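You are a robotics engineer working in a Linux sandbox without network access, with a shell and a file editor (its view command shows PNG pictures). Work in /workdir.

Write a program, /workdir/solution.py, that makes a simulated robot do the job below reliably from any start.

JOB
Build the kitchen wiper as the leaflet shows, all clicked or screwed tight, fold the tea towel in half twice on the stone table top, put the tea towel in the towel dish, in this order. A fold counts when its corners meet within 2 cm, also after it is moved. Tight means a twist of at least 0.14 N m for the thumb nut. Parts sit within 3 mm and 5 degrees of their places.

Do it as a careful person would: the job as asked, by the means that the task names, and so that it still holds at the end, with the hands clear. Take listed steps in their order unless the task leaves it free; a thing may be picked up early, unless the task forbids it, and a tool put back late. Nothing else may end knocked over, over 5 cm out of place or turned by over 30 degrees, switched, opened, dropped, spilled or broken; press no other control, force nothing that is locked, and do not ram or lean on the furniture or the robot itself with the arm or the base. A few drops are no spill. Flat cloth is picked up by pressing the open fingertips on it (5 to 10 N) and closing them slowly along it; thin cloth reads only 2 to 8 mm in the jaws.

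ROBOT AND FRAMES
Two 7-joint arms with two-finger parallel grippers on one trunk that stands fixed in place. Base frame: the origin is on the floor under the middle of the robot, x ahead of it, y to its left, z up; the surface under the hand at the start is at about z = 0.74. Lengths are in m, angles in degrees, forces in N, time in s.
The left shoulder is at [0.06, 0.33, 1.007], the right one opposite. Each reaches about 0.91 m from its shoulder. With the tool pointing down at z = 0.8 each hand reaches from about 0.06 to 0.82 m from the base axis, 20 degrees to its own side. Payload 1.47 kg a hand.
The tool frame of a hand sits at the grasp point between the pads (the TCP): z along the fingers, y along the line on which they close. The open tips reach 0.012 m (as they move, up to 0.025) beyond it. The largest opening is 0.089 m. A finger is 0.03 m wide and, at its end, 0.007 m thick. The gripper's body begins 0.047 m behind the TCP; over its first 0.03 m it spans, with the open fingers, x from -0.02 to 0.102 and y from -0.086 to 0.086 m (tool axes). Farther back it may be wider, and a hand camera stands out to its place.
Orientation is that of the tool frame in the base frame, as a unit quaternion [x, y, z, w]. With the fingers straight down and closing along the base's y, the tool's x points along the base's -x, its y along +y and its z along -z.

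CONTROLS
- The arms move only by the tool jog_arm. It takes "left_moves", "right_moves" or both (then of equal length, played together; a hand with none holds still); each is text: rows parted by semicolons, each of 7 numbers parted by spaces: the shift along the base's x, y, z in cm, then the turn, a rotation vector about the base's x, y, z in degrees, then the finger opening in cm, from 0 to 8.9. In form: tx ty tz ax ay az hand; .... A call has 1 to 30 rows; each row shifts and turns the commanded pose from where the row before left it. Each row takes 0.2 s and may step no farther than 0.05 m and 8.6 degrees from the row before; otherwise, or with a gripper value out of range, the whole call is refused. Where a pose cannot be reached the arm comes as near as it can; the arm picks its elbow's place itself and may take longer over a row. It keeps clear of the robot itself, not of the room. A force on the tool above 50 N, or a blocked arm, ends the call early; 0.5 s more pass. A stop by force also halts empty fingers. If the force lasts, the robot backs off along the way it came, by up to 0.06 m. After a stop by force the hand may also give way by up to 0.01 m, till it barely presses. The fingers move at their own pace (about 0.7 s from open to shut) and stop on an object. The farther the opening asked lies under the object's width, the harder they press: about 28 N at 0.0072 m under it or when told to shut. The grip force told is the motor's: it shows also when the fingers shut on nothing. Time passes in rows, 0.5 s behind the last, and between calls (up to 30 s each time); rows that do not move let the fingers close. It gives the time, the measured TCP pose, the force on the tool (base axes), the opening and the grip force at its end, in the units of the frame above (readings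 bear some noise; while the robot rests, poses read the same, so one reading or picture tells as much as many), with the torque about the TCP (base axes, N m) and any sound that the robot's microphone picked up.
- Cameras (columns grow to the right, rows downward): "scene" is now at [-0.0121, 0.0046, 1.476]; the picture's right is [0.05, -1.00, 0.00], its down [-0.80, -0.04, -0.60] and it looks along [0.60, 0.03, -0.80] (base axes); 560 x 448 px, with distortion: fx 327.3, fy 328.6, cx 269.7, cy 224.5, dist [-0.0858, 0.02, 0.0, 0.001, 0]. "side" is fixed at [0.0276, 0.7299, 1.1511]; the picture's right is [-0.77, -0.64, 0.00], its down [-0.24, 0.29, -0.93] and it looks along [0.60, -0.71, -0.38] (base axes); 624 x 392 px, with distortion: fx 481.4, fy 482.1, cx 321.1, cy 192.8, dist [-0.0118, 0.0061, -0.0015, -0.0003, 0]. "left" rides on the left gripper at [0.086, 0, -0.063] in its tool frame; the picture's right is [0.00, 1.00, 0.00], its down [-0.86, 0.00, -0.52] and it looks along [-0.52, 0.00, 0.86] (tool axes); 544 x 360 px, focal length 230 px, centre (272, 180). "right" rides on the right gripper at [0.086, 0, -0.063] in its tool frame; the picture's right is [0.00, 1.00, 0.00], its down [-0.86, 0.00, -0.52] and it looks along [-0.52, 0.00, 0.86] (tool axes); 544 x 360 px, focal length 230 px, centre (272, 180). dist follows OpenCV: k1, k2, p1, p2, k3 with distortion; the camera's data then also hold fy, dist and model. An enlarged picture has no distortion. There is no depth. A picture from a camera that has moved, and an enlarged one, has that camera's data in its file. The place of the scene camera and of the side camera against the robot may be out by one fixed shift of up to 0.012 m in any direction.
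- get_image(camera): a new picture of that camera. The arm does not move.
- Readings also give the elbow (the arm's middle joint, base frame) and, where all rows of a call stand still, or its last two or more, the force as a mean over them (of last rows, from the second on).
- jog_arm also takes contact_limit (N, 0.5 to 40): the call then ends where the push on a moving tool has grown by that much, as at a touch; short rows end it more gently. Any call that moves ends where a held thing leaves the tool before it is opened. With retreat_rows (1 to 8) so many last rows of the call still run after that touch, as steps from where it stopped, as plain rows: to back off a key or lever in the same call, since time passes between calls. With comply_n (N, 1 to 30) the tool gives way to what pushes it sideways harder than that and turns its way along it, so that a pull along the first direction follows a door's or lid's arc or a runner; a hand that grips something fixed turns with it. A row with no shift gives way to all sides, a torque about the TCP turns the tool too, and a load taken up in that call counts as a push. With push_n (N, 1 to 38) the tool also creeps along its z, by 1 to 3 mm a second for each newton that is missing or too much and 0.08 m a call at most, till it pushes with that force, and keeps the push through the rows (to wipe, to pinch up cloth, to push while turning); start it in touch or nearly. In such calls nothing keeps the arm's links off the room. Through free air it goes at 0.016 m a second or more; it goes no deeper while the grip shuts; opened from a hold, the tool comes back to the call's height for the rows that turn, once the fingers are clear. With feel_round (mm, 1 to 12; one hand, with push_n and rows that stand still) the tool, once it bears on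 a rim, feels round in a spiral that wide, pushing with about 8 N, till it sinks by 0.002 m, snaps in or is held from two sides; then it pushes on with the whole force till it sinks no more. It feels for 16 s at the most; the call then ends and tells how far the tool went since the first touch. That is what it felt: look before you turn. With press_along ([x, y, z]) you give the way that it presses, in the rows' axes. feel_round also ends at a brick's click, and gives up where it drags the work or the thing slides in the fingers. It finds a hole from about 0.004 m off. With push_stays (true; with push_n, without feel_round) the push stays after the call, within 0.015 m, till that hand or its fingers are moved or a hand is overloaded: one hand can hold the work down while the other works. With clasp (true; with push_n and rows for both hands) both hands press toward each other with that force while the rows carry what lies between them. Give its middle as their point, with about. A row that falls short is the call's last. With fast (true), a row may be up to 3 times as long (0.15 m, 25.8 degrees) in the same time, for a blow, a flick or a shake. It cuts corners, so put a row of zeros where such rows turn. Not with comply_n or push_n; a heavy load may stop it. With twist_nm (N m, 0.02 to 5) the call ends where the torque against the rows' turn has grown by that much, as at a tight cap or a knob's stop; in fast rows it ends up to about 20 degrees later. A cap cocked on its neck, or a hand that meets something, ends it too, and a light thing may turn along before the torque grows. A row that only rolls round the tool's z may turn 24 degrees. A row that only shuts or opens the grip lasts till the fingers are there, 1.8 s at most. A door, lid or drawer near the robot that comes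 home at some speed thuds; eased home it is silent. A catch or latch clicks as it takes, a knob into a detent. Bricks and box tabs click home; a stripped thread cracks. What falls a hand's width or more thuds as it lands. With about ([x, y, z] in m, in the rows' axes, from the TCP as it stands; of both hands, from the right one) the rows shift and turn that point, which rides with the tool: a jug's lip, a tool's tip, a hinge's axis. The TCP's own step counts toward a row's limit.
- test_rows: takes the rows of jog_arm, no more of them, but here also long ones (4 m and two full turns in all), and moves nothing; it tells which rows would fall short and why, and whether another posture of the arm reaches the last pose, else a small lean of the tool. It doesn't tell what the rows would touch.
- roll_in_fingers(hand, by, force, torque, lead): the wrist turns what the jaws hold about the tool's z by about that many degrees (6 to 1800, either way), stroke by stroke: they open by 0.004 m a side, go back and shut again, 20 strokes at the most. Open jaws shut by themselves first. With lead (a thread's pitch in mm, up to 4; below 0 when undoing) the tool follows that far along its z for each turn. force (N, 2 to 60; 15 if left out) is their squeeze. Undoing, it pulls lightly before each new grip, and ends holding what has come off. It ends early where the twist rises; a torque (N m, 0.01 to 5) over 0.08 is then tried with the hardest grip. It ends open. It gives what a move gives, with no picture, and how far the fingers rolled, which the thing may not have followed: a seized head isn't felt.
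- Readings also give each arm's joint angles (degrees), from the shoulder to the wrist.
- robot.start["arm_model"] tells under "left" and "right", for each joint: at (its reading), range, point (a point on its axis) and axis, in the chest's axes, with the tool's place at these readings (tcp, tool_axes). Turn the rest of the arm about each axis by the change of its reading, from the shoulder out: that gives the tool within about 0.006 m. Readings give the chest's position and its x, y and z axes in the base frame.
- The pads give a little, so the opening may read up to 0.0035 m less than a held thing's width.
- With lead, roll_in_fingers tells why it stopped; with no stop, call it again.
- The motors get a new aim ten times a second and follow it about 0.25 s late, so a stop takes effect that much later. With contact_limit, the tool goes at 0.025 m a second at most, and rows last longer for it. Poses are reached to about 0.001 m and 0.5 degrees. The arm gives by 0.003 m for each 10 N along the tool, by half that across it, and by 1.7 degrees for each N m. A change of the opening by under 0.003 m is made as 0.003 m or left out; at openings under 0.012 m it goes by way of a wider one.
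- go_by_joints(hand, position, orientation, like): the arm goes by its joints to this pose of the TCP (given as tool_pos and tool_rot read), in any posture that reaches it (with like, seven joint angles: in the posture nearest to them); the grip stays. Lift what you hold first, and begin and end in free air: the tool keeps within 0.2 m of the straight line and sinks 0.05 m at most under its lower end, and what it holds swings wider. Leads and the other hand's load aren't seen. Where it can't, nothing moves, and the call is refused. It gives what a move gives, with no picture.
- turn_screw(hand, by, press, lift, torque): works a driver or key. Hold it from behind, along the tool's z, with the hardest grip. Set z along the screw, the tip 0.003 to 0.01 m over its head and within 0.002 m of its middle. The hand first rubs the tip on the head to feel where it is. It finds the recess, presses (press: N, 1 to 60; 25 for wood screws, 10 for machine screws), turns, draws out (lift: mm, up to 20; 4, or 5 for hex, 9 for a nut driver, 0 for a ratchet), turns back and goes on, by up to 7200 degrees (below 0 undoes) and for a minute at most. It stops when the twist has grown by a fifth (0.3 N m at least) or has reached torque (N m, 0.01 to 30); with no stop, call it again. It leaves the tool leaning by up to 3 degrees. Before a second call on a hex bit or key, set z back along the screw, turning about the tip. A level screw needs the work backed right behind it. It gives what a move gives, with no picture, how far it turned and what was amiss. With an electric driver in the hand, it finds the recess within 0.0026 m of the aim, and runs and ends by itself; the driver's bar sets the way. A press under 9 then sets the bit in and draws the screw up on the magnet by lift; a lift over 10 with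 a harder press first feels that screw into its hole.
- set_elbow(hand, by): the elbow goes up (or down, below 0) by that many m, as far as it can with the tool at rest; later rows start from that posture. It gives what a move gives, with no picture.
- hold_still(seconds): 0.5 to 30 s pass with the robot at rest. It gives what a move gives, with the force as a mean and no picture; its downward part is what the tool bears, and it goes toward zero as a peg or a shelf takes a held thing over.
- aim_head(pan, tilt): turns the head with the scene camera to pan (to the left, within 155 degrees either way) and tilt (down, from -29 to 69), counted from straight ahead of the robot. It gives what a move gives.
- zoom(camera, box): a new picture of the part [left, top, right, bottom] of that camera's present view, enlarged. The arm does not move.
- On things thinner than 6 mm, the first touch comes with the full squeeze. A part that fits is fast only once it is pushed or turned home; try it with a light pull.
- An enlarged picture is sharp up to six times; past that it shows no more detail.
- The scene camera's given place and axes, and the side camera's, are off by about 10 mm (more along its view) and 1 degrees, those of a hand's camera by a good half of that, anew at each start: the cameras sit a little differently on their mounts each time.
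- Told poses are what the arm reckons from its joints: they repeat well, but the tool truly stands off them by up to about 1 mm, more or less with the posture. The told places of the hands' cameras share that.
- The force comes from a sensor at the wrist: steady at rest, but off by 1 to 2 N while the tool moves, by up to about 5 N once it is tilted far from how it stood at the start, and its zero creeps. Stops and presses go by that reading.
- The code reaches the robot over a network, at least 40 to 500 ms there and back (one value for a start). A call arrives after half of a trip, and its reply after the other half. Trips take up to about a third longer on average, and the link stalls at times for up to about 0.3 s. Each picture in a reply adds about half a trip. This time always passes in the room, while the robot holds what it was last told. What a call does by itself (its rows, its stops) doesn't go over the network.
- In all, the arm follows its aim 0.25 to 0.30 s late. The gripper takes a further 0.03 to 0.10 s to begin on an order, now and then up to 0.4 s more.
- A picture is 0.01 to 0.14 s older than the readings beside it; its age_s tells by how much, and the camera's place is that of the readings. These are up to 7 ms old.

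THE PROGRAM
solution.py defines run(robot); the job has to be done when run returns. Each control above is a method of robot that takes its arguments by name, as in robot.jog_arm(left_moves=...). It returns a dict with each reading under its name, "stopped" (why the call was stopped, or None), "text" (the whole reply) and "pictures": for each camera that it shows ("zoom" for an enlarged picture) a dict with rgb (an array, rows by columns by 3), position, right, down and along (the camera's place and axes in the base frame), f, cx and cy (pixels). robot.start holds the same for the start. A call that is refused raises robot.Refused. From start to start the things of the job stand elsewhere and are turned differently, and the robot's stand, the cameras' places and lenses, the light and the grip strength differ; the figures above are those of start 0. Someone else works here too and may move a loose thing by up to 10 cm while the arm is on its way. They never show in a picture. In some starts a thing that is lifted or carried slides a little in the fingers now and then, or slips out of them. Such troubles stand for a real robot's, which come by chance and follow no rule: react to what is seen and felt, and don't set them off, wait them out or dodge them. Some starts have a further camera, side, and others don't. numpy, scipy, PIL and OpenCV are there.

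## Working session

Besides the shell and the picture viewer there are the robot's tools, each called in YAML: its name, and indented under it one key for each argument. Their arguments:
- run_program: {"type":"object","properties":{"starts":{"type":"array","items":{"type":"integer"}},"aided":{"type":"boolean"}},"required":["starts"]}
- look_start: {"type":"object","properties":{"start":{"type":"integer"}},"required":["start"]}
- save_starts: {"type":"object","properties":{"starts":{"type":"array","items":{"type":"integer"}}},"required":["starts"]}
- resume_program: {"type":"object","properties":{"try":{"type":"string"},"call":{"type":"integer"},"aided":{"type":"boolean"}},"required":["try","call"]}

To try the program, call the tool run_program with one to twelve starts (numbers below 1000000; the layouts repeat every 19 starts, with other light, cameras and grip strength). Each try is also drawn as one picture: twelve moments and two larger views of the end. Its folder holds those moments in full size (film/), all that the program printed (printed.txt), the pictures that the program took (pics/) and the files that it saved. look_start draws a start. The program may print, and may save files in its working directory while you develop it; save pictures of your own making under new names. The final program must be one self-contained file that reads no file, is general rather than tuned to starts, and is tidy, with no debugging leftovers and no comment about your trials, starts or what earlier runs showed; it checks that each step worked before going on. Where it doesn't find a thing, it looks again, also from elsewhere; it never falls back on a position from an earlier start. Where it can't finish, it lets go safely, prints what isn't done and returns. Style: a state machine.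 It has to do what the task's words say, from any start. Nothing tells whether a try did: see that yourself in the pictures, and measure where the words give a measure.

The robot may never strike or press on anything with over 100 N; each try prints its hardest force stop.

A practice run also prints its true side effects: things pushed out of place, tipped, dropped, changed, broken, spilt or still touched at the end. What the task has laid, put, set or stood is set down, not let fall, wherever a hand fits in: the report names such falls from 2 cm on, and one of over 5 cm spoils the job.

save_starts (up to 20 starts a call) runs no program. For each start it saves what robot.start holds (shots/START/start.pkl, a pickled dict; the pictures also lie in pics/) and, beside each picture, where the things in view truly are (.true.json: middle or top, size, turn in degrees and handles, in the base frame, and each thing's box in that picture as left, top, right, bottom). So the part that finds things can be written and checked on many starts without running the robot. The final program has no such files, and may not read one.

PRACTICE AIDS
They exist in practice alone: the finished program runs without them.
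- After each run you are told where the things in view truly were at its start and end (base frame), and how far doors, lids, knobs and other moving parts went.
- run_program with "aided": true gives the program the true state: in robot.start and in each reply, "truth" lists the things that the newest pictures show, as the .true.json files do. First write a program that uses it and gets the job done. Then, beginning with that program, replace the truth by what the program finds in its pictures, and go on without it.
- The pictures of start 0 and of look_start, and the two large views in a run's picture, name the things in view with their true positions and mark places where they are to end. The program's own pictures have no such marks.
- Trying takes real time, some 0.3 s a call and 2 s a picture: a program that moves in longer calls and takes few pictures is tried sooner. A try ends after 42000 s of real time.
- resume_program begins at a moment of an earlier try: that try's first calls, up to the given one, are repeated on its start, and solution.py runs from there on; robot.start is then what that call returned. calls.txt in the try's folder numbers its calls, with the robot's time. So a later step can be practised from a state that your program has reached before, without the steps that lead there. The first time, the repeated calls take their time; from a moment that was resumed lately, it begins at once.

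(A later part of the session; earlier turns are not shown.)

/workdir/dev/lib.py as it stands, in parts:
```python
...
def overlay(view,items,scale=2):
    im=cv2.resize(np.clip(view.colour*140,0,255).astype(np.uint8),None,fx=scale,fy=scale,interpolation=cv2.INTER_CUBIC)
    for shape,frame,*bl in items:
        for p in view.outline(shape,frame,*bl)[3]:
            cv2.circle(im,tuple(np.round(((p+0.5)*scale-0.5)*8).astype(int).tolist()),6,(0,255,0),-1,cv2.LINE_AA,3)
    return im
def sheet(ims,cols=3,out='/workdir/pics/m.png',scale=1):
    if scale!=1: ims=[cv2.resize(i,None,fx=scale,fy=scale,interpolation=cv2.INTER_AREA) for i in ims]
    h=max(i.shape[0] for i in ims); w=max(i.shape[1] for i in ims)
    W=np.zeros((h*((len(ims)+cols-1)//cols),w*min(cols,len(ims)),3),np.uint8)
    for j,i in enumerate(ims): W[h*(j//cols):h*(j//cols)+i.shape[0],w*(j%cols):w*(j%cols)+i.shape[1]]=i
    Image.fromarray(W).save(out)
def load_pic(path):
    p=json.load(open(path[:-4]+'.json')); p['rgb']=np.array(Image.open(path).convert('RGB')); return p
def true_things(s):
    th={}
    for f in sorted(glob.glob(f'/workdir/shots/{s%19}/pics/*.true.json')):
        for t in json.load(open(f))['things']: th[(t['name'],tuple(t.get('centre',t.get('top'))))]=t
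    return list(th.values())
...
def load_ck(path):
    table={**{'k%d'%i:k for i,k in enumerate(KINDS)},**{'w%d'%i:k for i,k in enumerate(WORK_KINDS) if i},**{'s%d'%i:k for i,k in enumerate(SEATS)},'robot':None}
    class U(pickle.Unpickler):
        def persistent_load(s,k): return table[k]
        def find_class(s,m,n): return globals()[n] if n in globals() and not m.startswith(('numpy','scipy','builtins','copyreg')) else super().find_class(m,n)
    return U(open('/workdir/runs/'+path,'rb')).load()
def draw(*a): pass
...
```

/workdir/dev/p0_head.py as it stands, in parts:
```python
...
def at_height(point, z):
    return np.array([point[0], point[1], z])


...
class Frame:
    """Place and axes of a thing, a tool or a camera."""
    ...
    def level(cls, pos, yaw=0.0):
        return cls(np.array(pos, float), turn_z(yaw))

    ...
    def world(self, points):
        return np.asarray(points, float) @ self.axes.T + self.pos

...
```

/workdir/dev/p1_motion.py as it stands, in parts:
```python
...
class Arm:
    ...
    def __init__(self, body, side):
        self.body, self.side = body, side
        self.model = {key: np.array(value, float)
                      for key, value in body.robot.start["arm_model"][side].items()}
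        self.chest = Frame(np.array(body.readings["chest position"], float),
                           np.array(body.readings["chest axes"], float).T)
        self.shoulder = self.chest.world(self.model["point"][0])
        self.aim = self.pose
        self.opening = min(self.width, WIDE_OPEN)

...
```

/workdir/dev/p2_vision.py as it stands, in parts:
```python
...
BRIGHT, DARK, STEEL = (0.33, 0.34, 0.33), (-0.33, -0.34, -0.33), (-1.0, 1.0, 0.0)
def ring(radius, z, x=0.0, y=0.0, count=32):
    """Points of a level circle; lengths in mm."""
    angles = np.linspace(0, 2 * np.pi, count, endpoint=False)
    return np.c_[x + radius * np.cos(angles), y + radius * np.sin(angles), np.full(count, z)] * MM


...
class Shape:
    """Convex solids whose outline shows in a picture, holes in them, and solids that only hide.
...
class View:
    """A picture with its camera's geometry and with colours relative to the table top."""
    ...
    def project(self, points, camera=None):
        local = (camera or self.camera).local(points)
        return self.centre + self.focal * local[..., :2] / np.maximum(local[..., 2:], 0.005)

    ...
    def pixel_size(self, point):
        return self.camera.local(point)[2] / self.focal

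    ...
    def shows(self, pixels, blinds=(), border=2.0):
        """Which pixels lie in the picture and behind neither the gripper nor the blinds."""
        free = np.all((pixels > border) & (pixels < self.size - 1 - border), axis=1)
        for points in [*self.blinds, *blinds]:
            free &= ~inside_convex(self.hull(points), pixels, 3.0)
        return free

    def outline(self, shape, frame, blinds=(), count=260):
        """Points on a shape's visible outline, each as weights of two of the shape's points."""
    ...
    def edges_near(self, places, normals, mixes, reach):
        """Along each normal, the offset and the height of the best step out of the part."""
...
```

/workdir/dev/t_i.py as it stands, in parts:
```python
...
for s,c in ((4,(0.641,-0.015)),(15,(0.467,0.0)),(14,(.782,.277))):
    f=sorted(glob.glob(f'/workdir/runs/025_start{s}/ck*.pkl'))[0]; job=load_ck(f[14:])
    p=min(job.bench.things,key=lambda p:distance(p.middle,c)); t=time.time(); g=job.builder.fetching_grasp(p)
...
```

View /workdir/pics/m.png

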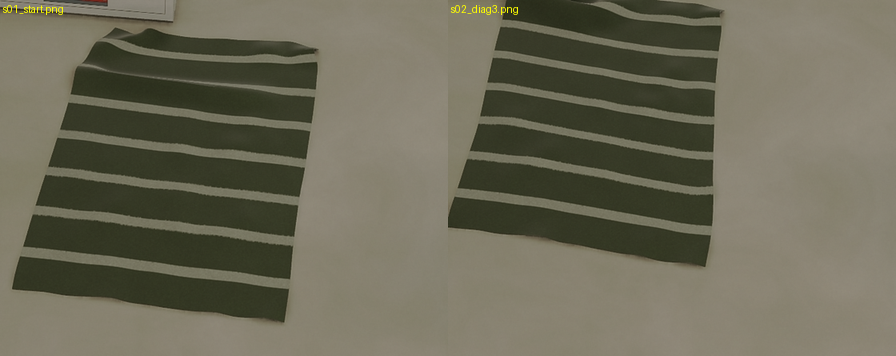

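```bash
cd /workdir/dev
cat > t_dish.py <<'EOF'
from lib import *
def rr(hl,hw,r,z): return np.vstack([ring(r,z,x,y,24) for x in(-hl+r,hl-r) for y in(-hw+r,hw-r)])
data=[]
for s in (5,6,9,11,12,0):
    j=load_ck(sorted(glob.glob(f'/workdir/runs/025_start{s}/ck*.pkl'))[0][len('/workdir/runs/'):]); err=j.hands.eyes[j.body.right].error
    d=[t for t in true_things(s) if 'dish' in t['name']][0]; fr=Frame.level(at_height(d['top'],0.74),d['yaw']+90)
    for f in sorted(glob.glob(f'/workdir/runs/025_start{s}/pics/0[3-5]*_zoom.png')):
        p=load_pic(f)
        if p['position'][1]<-0.1 and p['position'][2]>1.05:
            v=View(p,err,0.089)
            if v.shows(v.project(fr.world(rr(130,95,50,45)))).mean()>0.5: data.append((v,fr))
print(len(data))
x=np.array([135,98,55,45,118,84.])
def shape(x): return Shape([np.vstack([rr(x[0],x[1],x[2],x[3]),rr(x[0],x[1],x[2],x[3]-3),rr(x[4],x[5],x[2]-12,0)])],(DARK,))
for reach in(0.015,0.008,0.004,0.003):
    sh=shape(x); ms=[]
    for v,fr in data:
        a,b,share,pl,n=v.outline(sh,fr); off,h=v.edges_near(pl,n,sh.mixes,reach/v.pixel_size(fr.pos)); k=h>0.15
        ms.append((v,fr,a[k],b[k],share[k],n[k],(pl+off[:,None]*n)[k]))
    def res(x):
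        P=shape(x).points
        return np.concatenate([((v.project(fr.world(P[a]*(1-s)+P[b]*s))-t)*n).sum(axis=1)*v.pixel_size(fr.pos)*1000 for v,fr,a,b,s,n,t in ms])
    x=optimize.least_squares(res,x,loss='cauchy').x; print(x,np.median(abs(res(x))))
sheet([overlay(v,[(shape(x),fr)],1) for v,fr in data[:6]],3)
EOF
python3 t_dish.py
```

```text
28
[131.913   96.1932  70.7069  34.0634 116.8456  85.4306] 1.5485281970395237
[133.8093  96.5324  74.7444  33.4197 111.8356  85.4245] 1.2614879711181246
[134.2374  96.5595  75.8148  33.3084 108.2657  84.1559] 1.2072948364688354
[134.3462  96.5734  76.288   33.3165  87.9515  83.5589] 1.1653666952659691
```

View /workdir/pics/m.png

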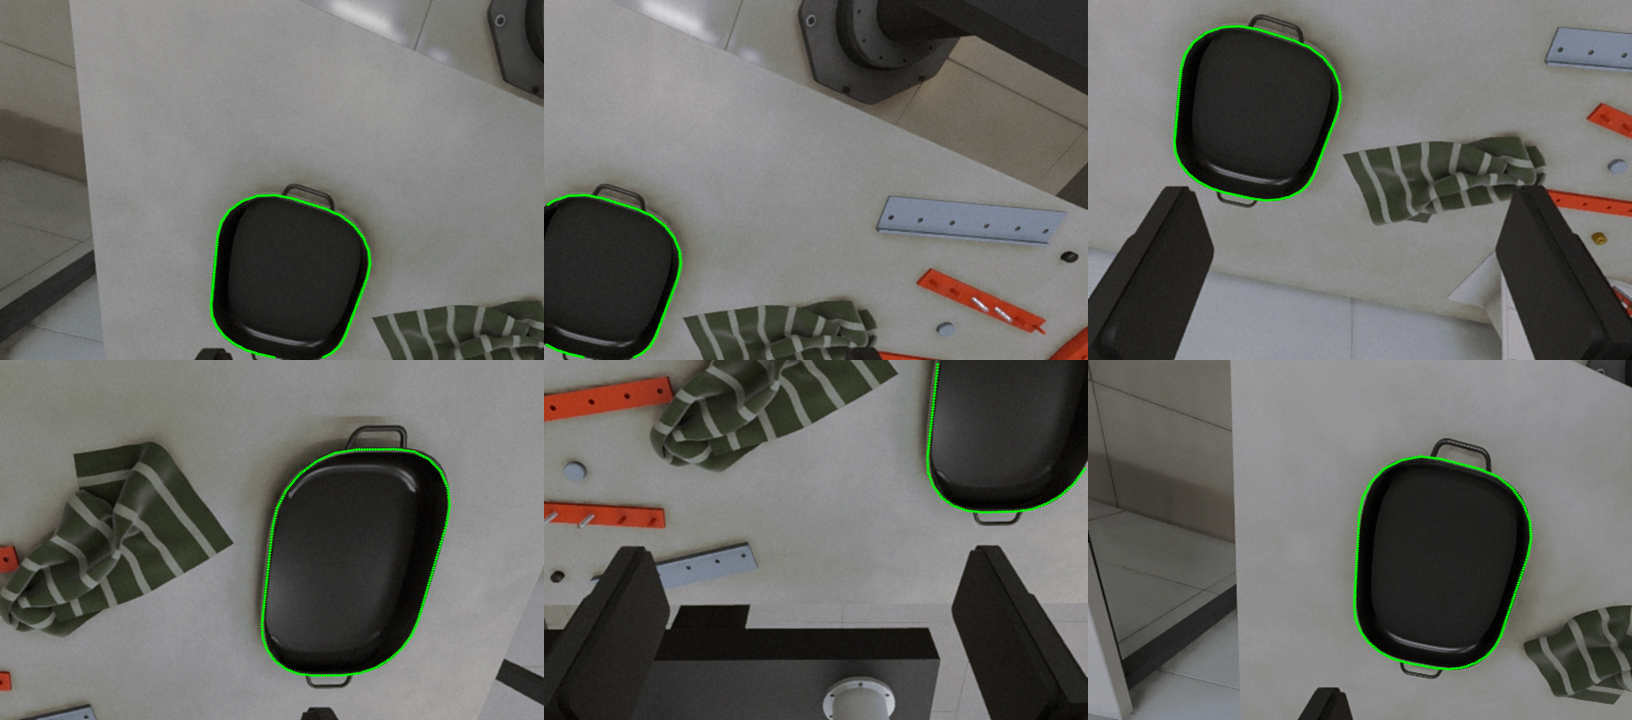

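```bash
cd /workdir/dev && ls && wc -l p*.py && cat p0_head.py p1_motion.py
```

```text
g1.pkl
g2.pkl
geo.pkl
geo1.py
geo2.py
geo3.py
geo4.py
kin.py
lg.sh
lib.py
mk.sh
mont.py
p0_head.py
p1_motion.py
p2_vision.py
p3_parts.py
p4_bench.py
p5_hands.py
p6_wiper.py
p8_survey.py
p9_job.py
res.sh
sub.py
t_a.py
t_b.py
t_c.py
t_d.py
t_det.py
t_dish.py
t_e.py
t_env.py
t_f.py
t_g.py
t_h.py
t_h2.py
t_i.py
t_j.py
t_k.py
t_site.py
t_tw0.py
t_tw1.py
x1.py
x2.py
x3.py
x4.py
x5.py
x6.py
x7.py
x8.py
x_base.py
xdev.py
xe.py
xh.py
xj.py
xt.py
  100 p0_head.py
  219 p1_motion.py
  248 p2_vision.py
  394 p3_parts.py
  198 p4_bench.py
  234 p5_hands.py
  331 p6_wiper.py
   86 p8_survey.py
  148 p9_job.py
 1958 total
"""Build the kitchen wiper, fold the tea towel twice and put it in the towel dish."""
import enum
import functools
import itertools
import math
import re
from dataclasses import dataclass, field, replace

import cv2
import numpy as np
from scipy import ndimage, optimize, spatial
from scipy.spatial.transform import Rotation

TABLE_Z = 0.74
MM = 0.001
UP = np.array([0.0, 0.0, 1.0])


class Setback(Exception):
    """A step did not work; the state machine may look again and repeat it."""


class Lost(Setback):
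    """A part is not where it should be."""


def unit(vector):
    vector = np.asarray(vector, float)
    return vector / max(np.linalg.norm(vector), 1e-12)


def distance(a, b):
    """Distance of two points as seen from above."""
    return math.hypot(a[0] - b[0], a[1] - b[1])


def wrap(angle, period=360.0):
    return (angle + period / 2) % period - period / 2


def heading(angle):
    return np.array([math.cos(math.radians(angle)), math.sin(math.radians(angle)), 0.0])


def bearing(vector):
    return math.degrees(math.atan2(vector[1], vector[0]))


def at_height(point, z):
    return np.array([point[0], point[1], z])


def turn_z(angle):
    return Rotation.from_euler("z", angle, degrees=True).as_matrix()


def turn_by(rotation_vector):
    return Rotation.from_rotvec(rotation_vector, degrees=True).as_matrix()


def rotation_vector(matrix):
    return Rotation.from_matrix(matrix).as_rotvec(degrees=True)


@dataclass(frozen=True)
class Frame:
    """Place and axes of a thing, a tool or a camera."""

    pos: np.ndarray
    axes: np.ndarray = field(default_factory=lambda: np.eye(3))

    @classmethod
    def level(cls, pos, yaw=0.0):
        return cls(np.array(pos, float), turn_z(yaw))

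    @property
    def yaw(self):
        return bearing(self.axes[:, 0])

    @property
    def tilt(self):
        return math.degrees(math.acos(min(1.0, abs(self.axes[2, 2]))))

    def world(self, points):
        return np.asarray(points, float) @ self.axes.T + self.pos

    def local(self, points):
        return (np.asarray(points, float) - self.pos) @ self.axes

    def inverse(self):
        return Frame(-self.pos @ self.axes, self.axes.T)

    def shifted(self, shift):
        return Frame(self.pos + shift, self.axes)

    def raised(self, height):
        return self.shifted(height * UP)

    def __matmul__(self, other):
        return Frame(self.world(other.pos), self.axes @ other.axes)


# ---------------------------------------------------------------- arms

FINGERS_DOWN = np.diag([-1.0, 1.0, -1.0])
WIDE_OPEN = 0.089
CAMERA_IN_TOOL = np.array([0.086, 0.0, -0.063])
ROW_SHIFT, ROW_TURN, MAX_ROWS = 0.045, 8.0, 30
ROLL_MARGIN = 28.0
GIVE, STRETCH = 0.00047, 0.00012  # m for each N of a push: along the fingers, and outwards


def tool_frame(pos, yaw, lean=(0.0, 0.0, 0.0)):
    """Fingers down, the hand camera looking along `yaw`, then leant by a rotation vector."""
    return Frame(np.array(pos, float), turn_by(lean) @ turn_z(yaw) @ FINGERS_DOWN)


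def yaw_and_lean(tool):
    fingers = tool.axes[:, 2]
    lean = unit(np.cross(-UP, fingers)) * math.degrees(math.acos(np.clip(-fingers[2], -1, 1)))
    return bearing(-(turn_by(-lean) @ tool.axes)[:, 0]), lean


def lean_towards(direction, angle):
    """The lean that points the fingers this far out of the vertical, along a bearing."""
    return angle * heading(direction - 90.0)


def tip_length(opening):
    """How far the fingertips reach beyond the tool's grasp point."""
    return np.interp(opening, [0.0, 0.016, 0.03, 0.048, 0.07, 0.089],
                     [0.0247, 0.025, 0.0246, 0.023, 0.0186, 0.0122])


class Arm:
    """One arm with its gripper. It keeps track of the pose that it was last told."""

    def __init__(self, body, side):
        self.body, self.side = body, side
        self.model = {key: np.array(value, float)
                      for key, value in body.robot.start["arm_model"][side].items()}
        self.chest = Frame(np.array(body.readings["chest position"], float),
                           np.array(body.readings["chest axes"], float).T)
        self.shoulder = self.chest.world(self.model["point"][0])
        self.aim = self.pose
        self.opening = min(self.width, WIDE_OPEN)

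    def reading(self, name):
        return self.body.readings[f"{self.side}_{name}"]

    @property
    def pose(self):
        return Frame(np.array(self.reading("tool_pos"), float),
                     Rotation.from_quat(self.reading("tool_rot")).as_matrix())

    @property
    def width(self):
        return self.reading("grip_width")

    @property
    def holds_something(self):
        return self.reading("finger_force") > 4 and self.width > MM

    @property
    def force(self):
        return np.array(self.reading("contact_force"), float)

    def azimuth(self, point):
        return bearing(np.asarray(point) - self.shoulder)

    def roll(self, tool):
        """The hand's yaw against the arm's direction; the wrist cannot turn through 0."""
        return (yaw_and_lean(tool)[0] - self.azimuth(tool.world([0, 0, -0.25]))) % 360.0

    def spare_reach(self, tool):
        """How much farther the arm could stretch at this pose; below 0 it cannot take it."""
        if not ROLL_MARGIN <= self.roll(tool) <= 360.0 - ROLL_MARGIN:
            return -1.0
        fingers = tool.axes[:, 2]
        to_wrist = tool.pos - 0.247 * fingers - self.shoulder
        along = to_wrist @ fingers
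        across = np.linalg.norm(to_wrist - along * fingers) - 0.076
        return 0.648 - math.hypot(along, across)

    def poses_between(self, start, goal, step):
        (yaw, lean), (goal_yaw, goal_lean) = yaw_and_lean(start), yaw_and_lean(goal)
        turn = wrap(goal_yaw - yaw)
        turn += 360.0 * round((self.roll(goal) - self.roll(start) - turn) / 360.0)
        angle = math.hypot(turn, np.linalg.norm(goal_lean - lean)) * (1 + start.tilt / 200)
        count = max(1, math.ceil(np.linalg.norm(goal.pos - start.pos) / step),
                    math.ceil(angle / ROW_TURN))
        return [tool_frame(start.pos + t * (goal.pos - start.pos), yaw + t * turn,
                           lean + t * (goal_lean - lean))
                for t in np.arange(1, count + 1) / count]

    def path(self, goals, step=ROW_SHIFT):
        """Poses, a row apart, through the goals; each goal is held for a row."""
        poses = [self.aim]
        for goal in goals:
            poses += self.poses_between(poses[-1], goal, step) + [goal]
        return poses[1:-1]

    def rows(self, poses, openings=None):
        text = []
        for before, after, opening in zip([self.aim] + poses, poses, openings or itertools.repeat(self.opening)):
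            numbers = [*100 * (after.pos - before.pos),
                       *rotation_vector(after.axes @ before.axes.T), 100 * opening]
            text.append(" ".join(f"{number:.4f}" for number in numbers))
        return "; ".join(text)

    def move(self, *goals, step=ROW_SHIFT, opening=None, **options):
        if opening is not None:
            self.opening = min(opening, WIDE_OPEN)
        return self.body.play({self: self.path(goals, step)}, **options)

    def stay(self, rows=1, opening=None, **options):
        if opening is not None:
            self.opening = min(opening, WIDE_OPEN)
        return self.body.play({self: [self.aim] * rows}, **options)

    def has_arrived(self):
        """After a move through free air: whether the hand is where it was sent."""
        pose = self.pose
        arrived = np.linalg.norm(pose.pos - self.aim.pos) < 0.006
        share = 0.3 if arrived else 1.0
        self.aim = Frame(self.aim.pos + share * (pose.pos - self.aim.pos),
                         turn_by(share * rotation_vector(pose.axes @ self.aim.axes.T)) @ self.aim.axes)
        return arrived

    def reach(self, *goals, **options):
        """Move through free air, and insist on arriving."""
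        if self.move(*goals, **options)["stopped"] or not self.has_arrived():
            raise Setback(f"the {self.side} hand did not get where it was sent")

    def lower(self, goal, limit, step=0.005):
        """Go towards the goal until a touch; returns the height that is left."""
        self.move(goal, step=step, contact_limit=limit)
        return self.pose.pos[2] - goal.pos[2]

    def come_down_to(self, goal):
        """Descend to the goal and make up for what the joints' friction keeps it off."""
        self.reach(goal, step=0.006)
        pose = self.pose
        self.move(Frame(2 * goal.pos - at_height(pose.pos, goal.pos[2]), goal.axes @ pose.axes.T @ goal.axes))

    def drawn_in(self, force):
        """The shift that makes up for how the arm stretches outwards when it pushes down."""
        return -STRETCH * force * heading(self.azimuth(self.aim.pos))

    def push(self, force, before=0.0, rows=3, **options):
        """Raise the push along the fingers to this force."""
        poses = [self.aim.shifted(self.drawn_in(force - before) * row / rows) for row in range(1, rows + 1)]
        return self.body.play({self: poses}, push_n=force, **options)

    def shut_slowly(self, force, step=0.004):
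        """Shut the fingers bit by bit while they push with this force."""
        openings = [*np.linspace(self.opening, 0.0, math.floor(self.opening / step) + 1)[1:], 0.0]
        moves = self.rows([self.aim] * len(openings), openings)
        self.body.call("jog_arm", push_n=force, **{f"{self.side}_moves": moves})
        self.aim, self.opening = self.pose, 0.0

    def spin(self, angle, rate=23.0, **options):
        """Roll about the fingers, clockwise as seen from above, by `rate` degrees a row."""
        turns = np.linspace(0, angle, math.ceil(abs(angle) / rate) + 1)[1:] if angle else [0.0]
        return self.body.play({self: [self.aim @ Frame.level([0, 0, 0], turn) for turn in turns]}, **options)

    def back_off(self, height):
        """Rise from a push, which leaves the commanded pose an unknown way under the tool."""
        goal = self.pose.raised(height)
        self.move(self.aim.raised(height))
        self.aim = self.pose
        if goal.pos[2] - self.pose.pos[2] > 3 * MM:
            self.move(goal)

    def take_posture(self, goal):
        """Go to the goal by the joints, into the posture with the elbow up."""
        sign = self.model["axis"][0][2]
        roll = self.roll(goal) - 180.0
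        like = [sign * self.azimuth(goal.pos), 0.0, 0.0, 120.0, 0.0, 60.0, -sign * roll]
        self.body.call("go_by_joints", hand=self.side, position=goal.pos.tolist(), like=like,
                       orientation=Rotation.from_matrix(goal.axes).as_quat().tolist())
        self.aim = goal if np.linalg.norm(self.pose.pos - goal.pos) < 3 * MM else self.pose


class Body:
    """The robot's controls and its latest readings."""

    def __init__(self, robot):
        self.robot = robot
        self.readings = dict(robot.start)
        self.sounds = []
        self.left, self.right = Arm(self, "left"), Arm(self, "right")
        self.arms = (self.left, self.right)

    def other(self, arm):
        return self.right if arm is self.left else self.left

    def call(self, control, **arguments):
        try:
            reply = getattr(self.robot, control)(**arguments)
        except self.robot.Refused as refusal:
            raise Setback(f"{control} was refused: {refusal}") from refusal
        self.readings.update(reply)
        self.sounds += re.findall("heard: (.*)", reply["text"])
        return reply

    def play(self, paths, **options):
        """Play a list of poses for one arm or for both, until its end or a stop."""
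        length = max(map(len, paths.values()))
        paths = {arm: poses + poses[-1:] * (length - len(poses)) for arm, poses in paths.items()}
        for first in range(0, length, MAX_ROWS):
            parts = {arm: poses[first:first + MAX_ROWS] for arm, poses in paths.items()}
            moves = {f"{arm.side}_moves": arm.rows(poses) for arm, poses in parts.items()}
            reply = self.call("jog_arm", **moves, **options)
            for arm, poses in parts.items():
                arm.aim = arm.pose if reply["stopped"] or "push_n" in options else poses[-1]
            if reply["stopped"]:
                break
        return reply
```

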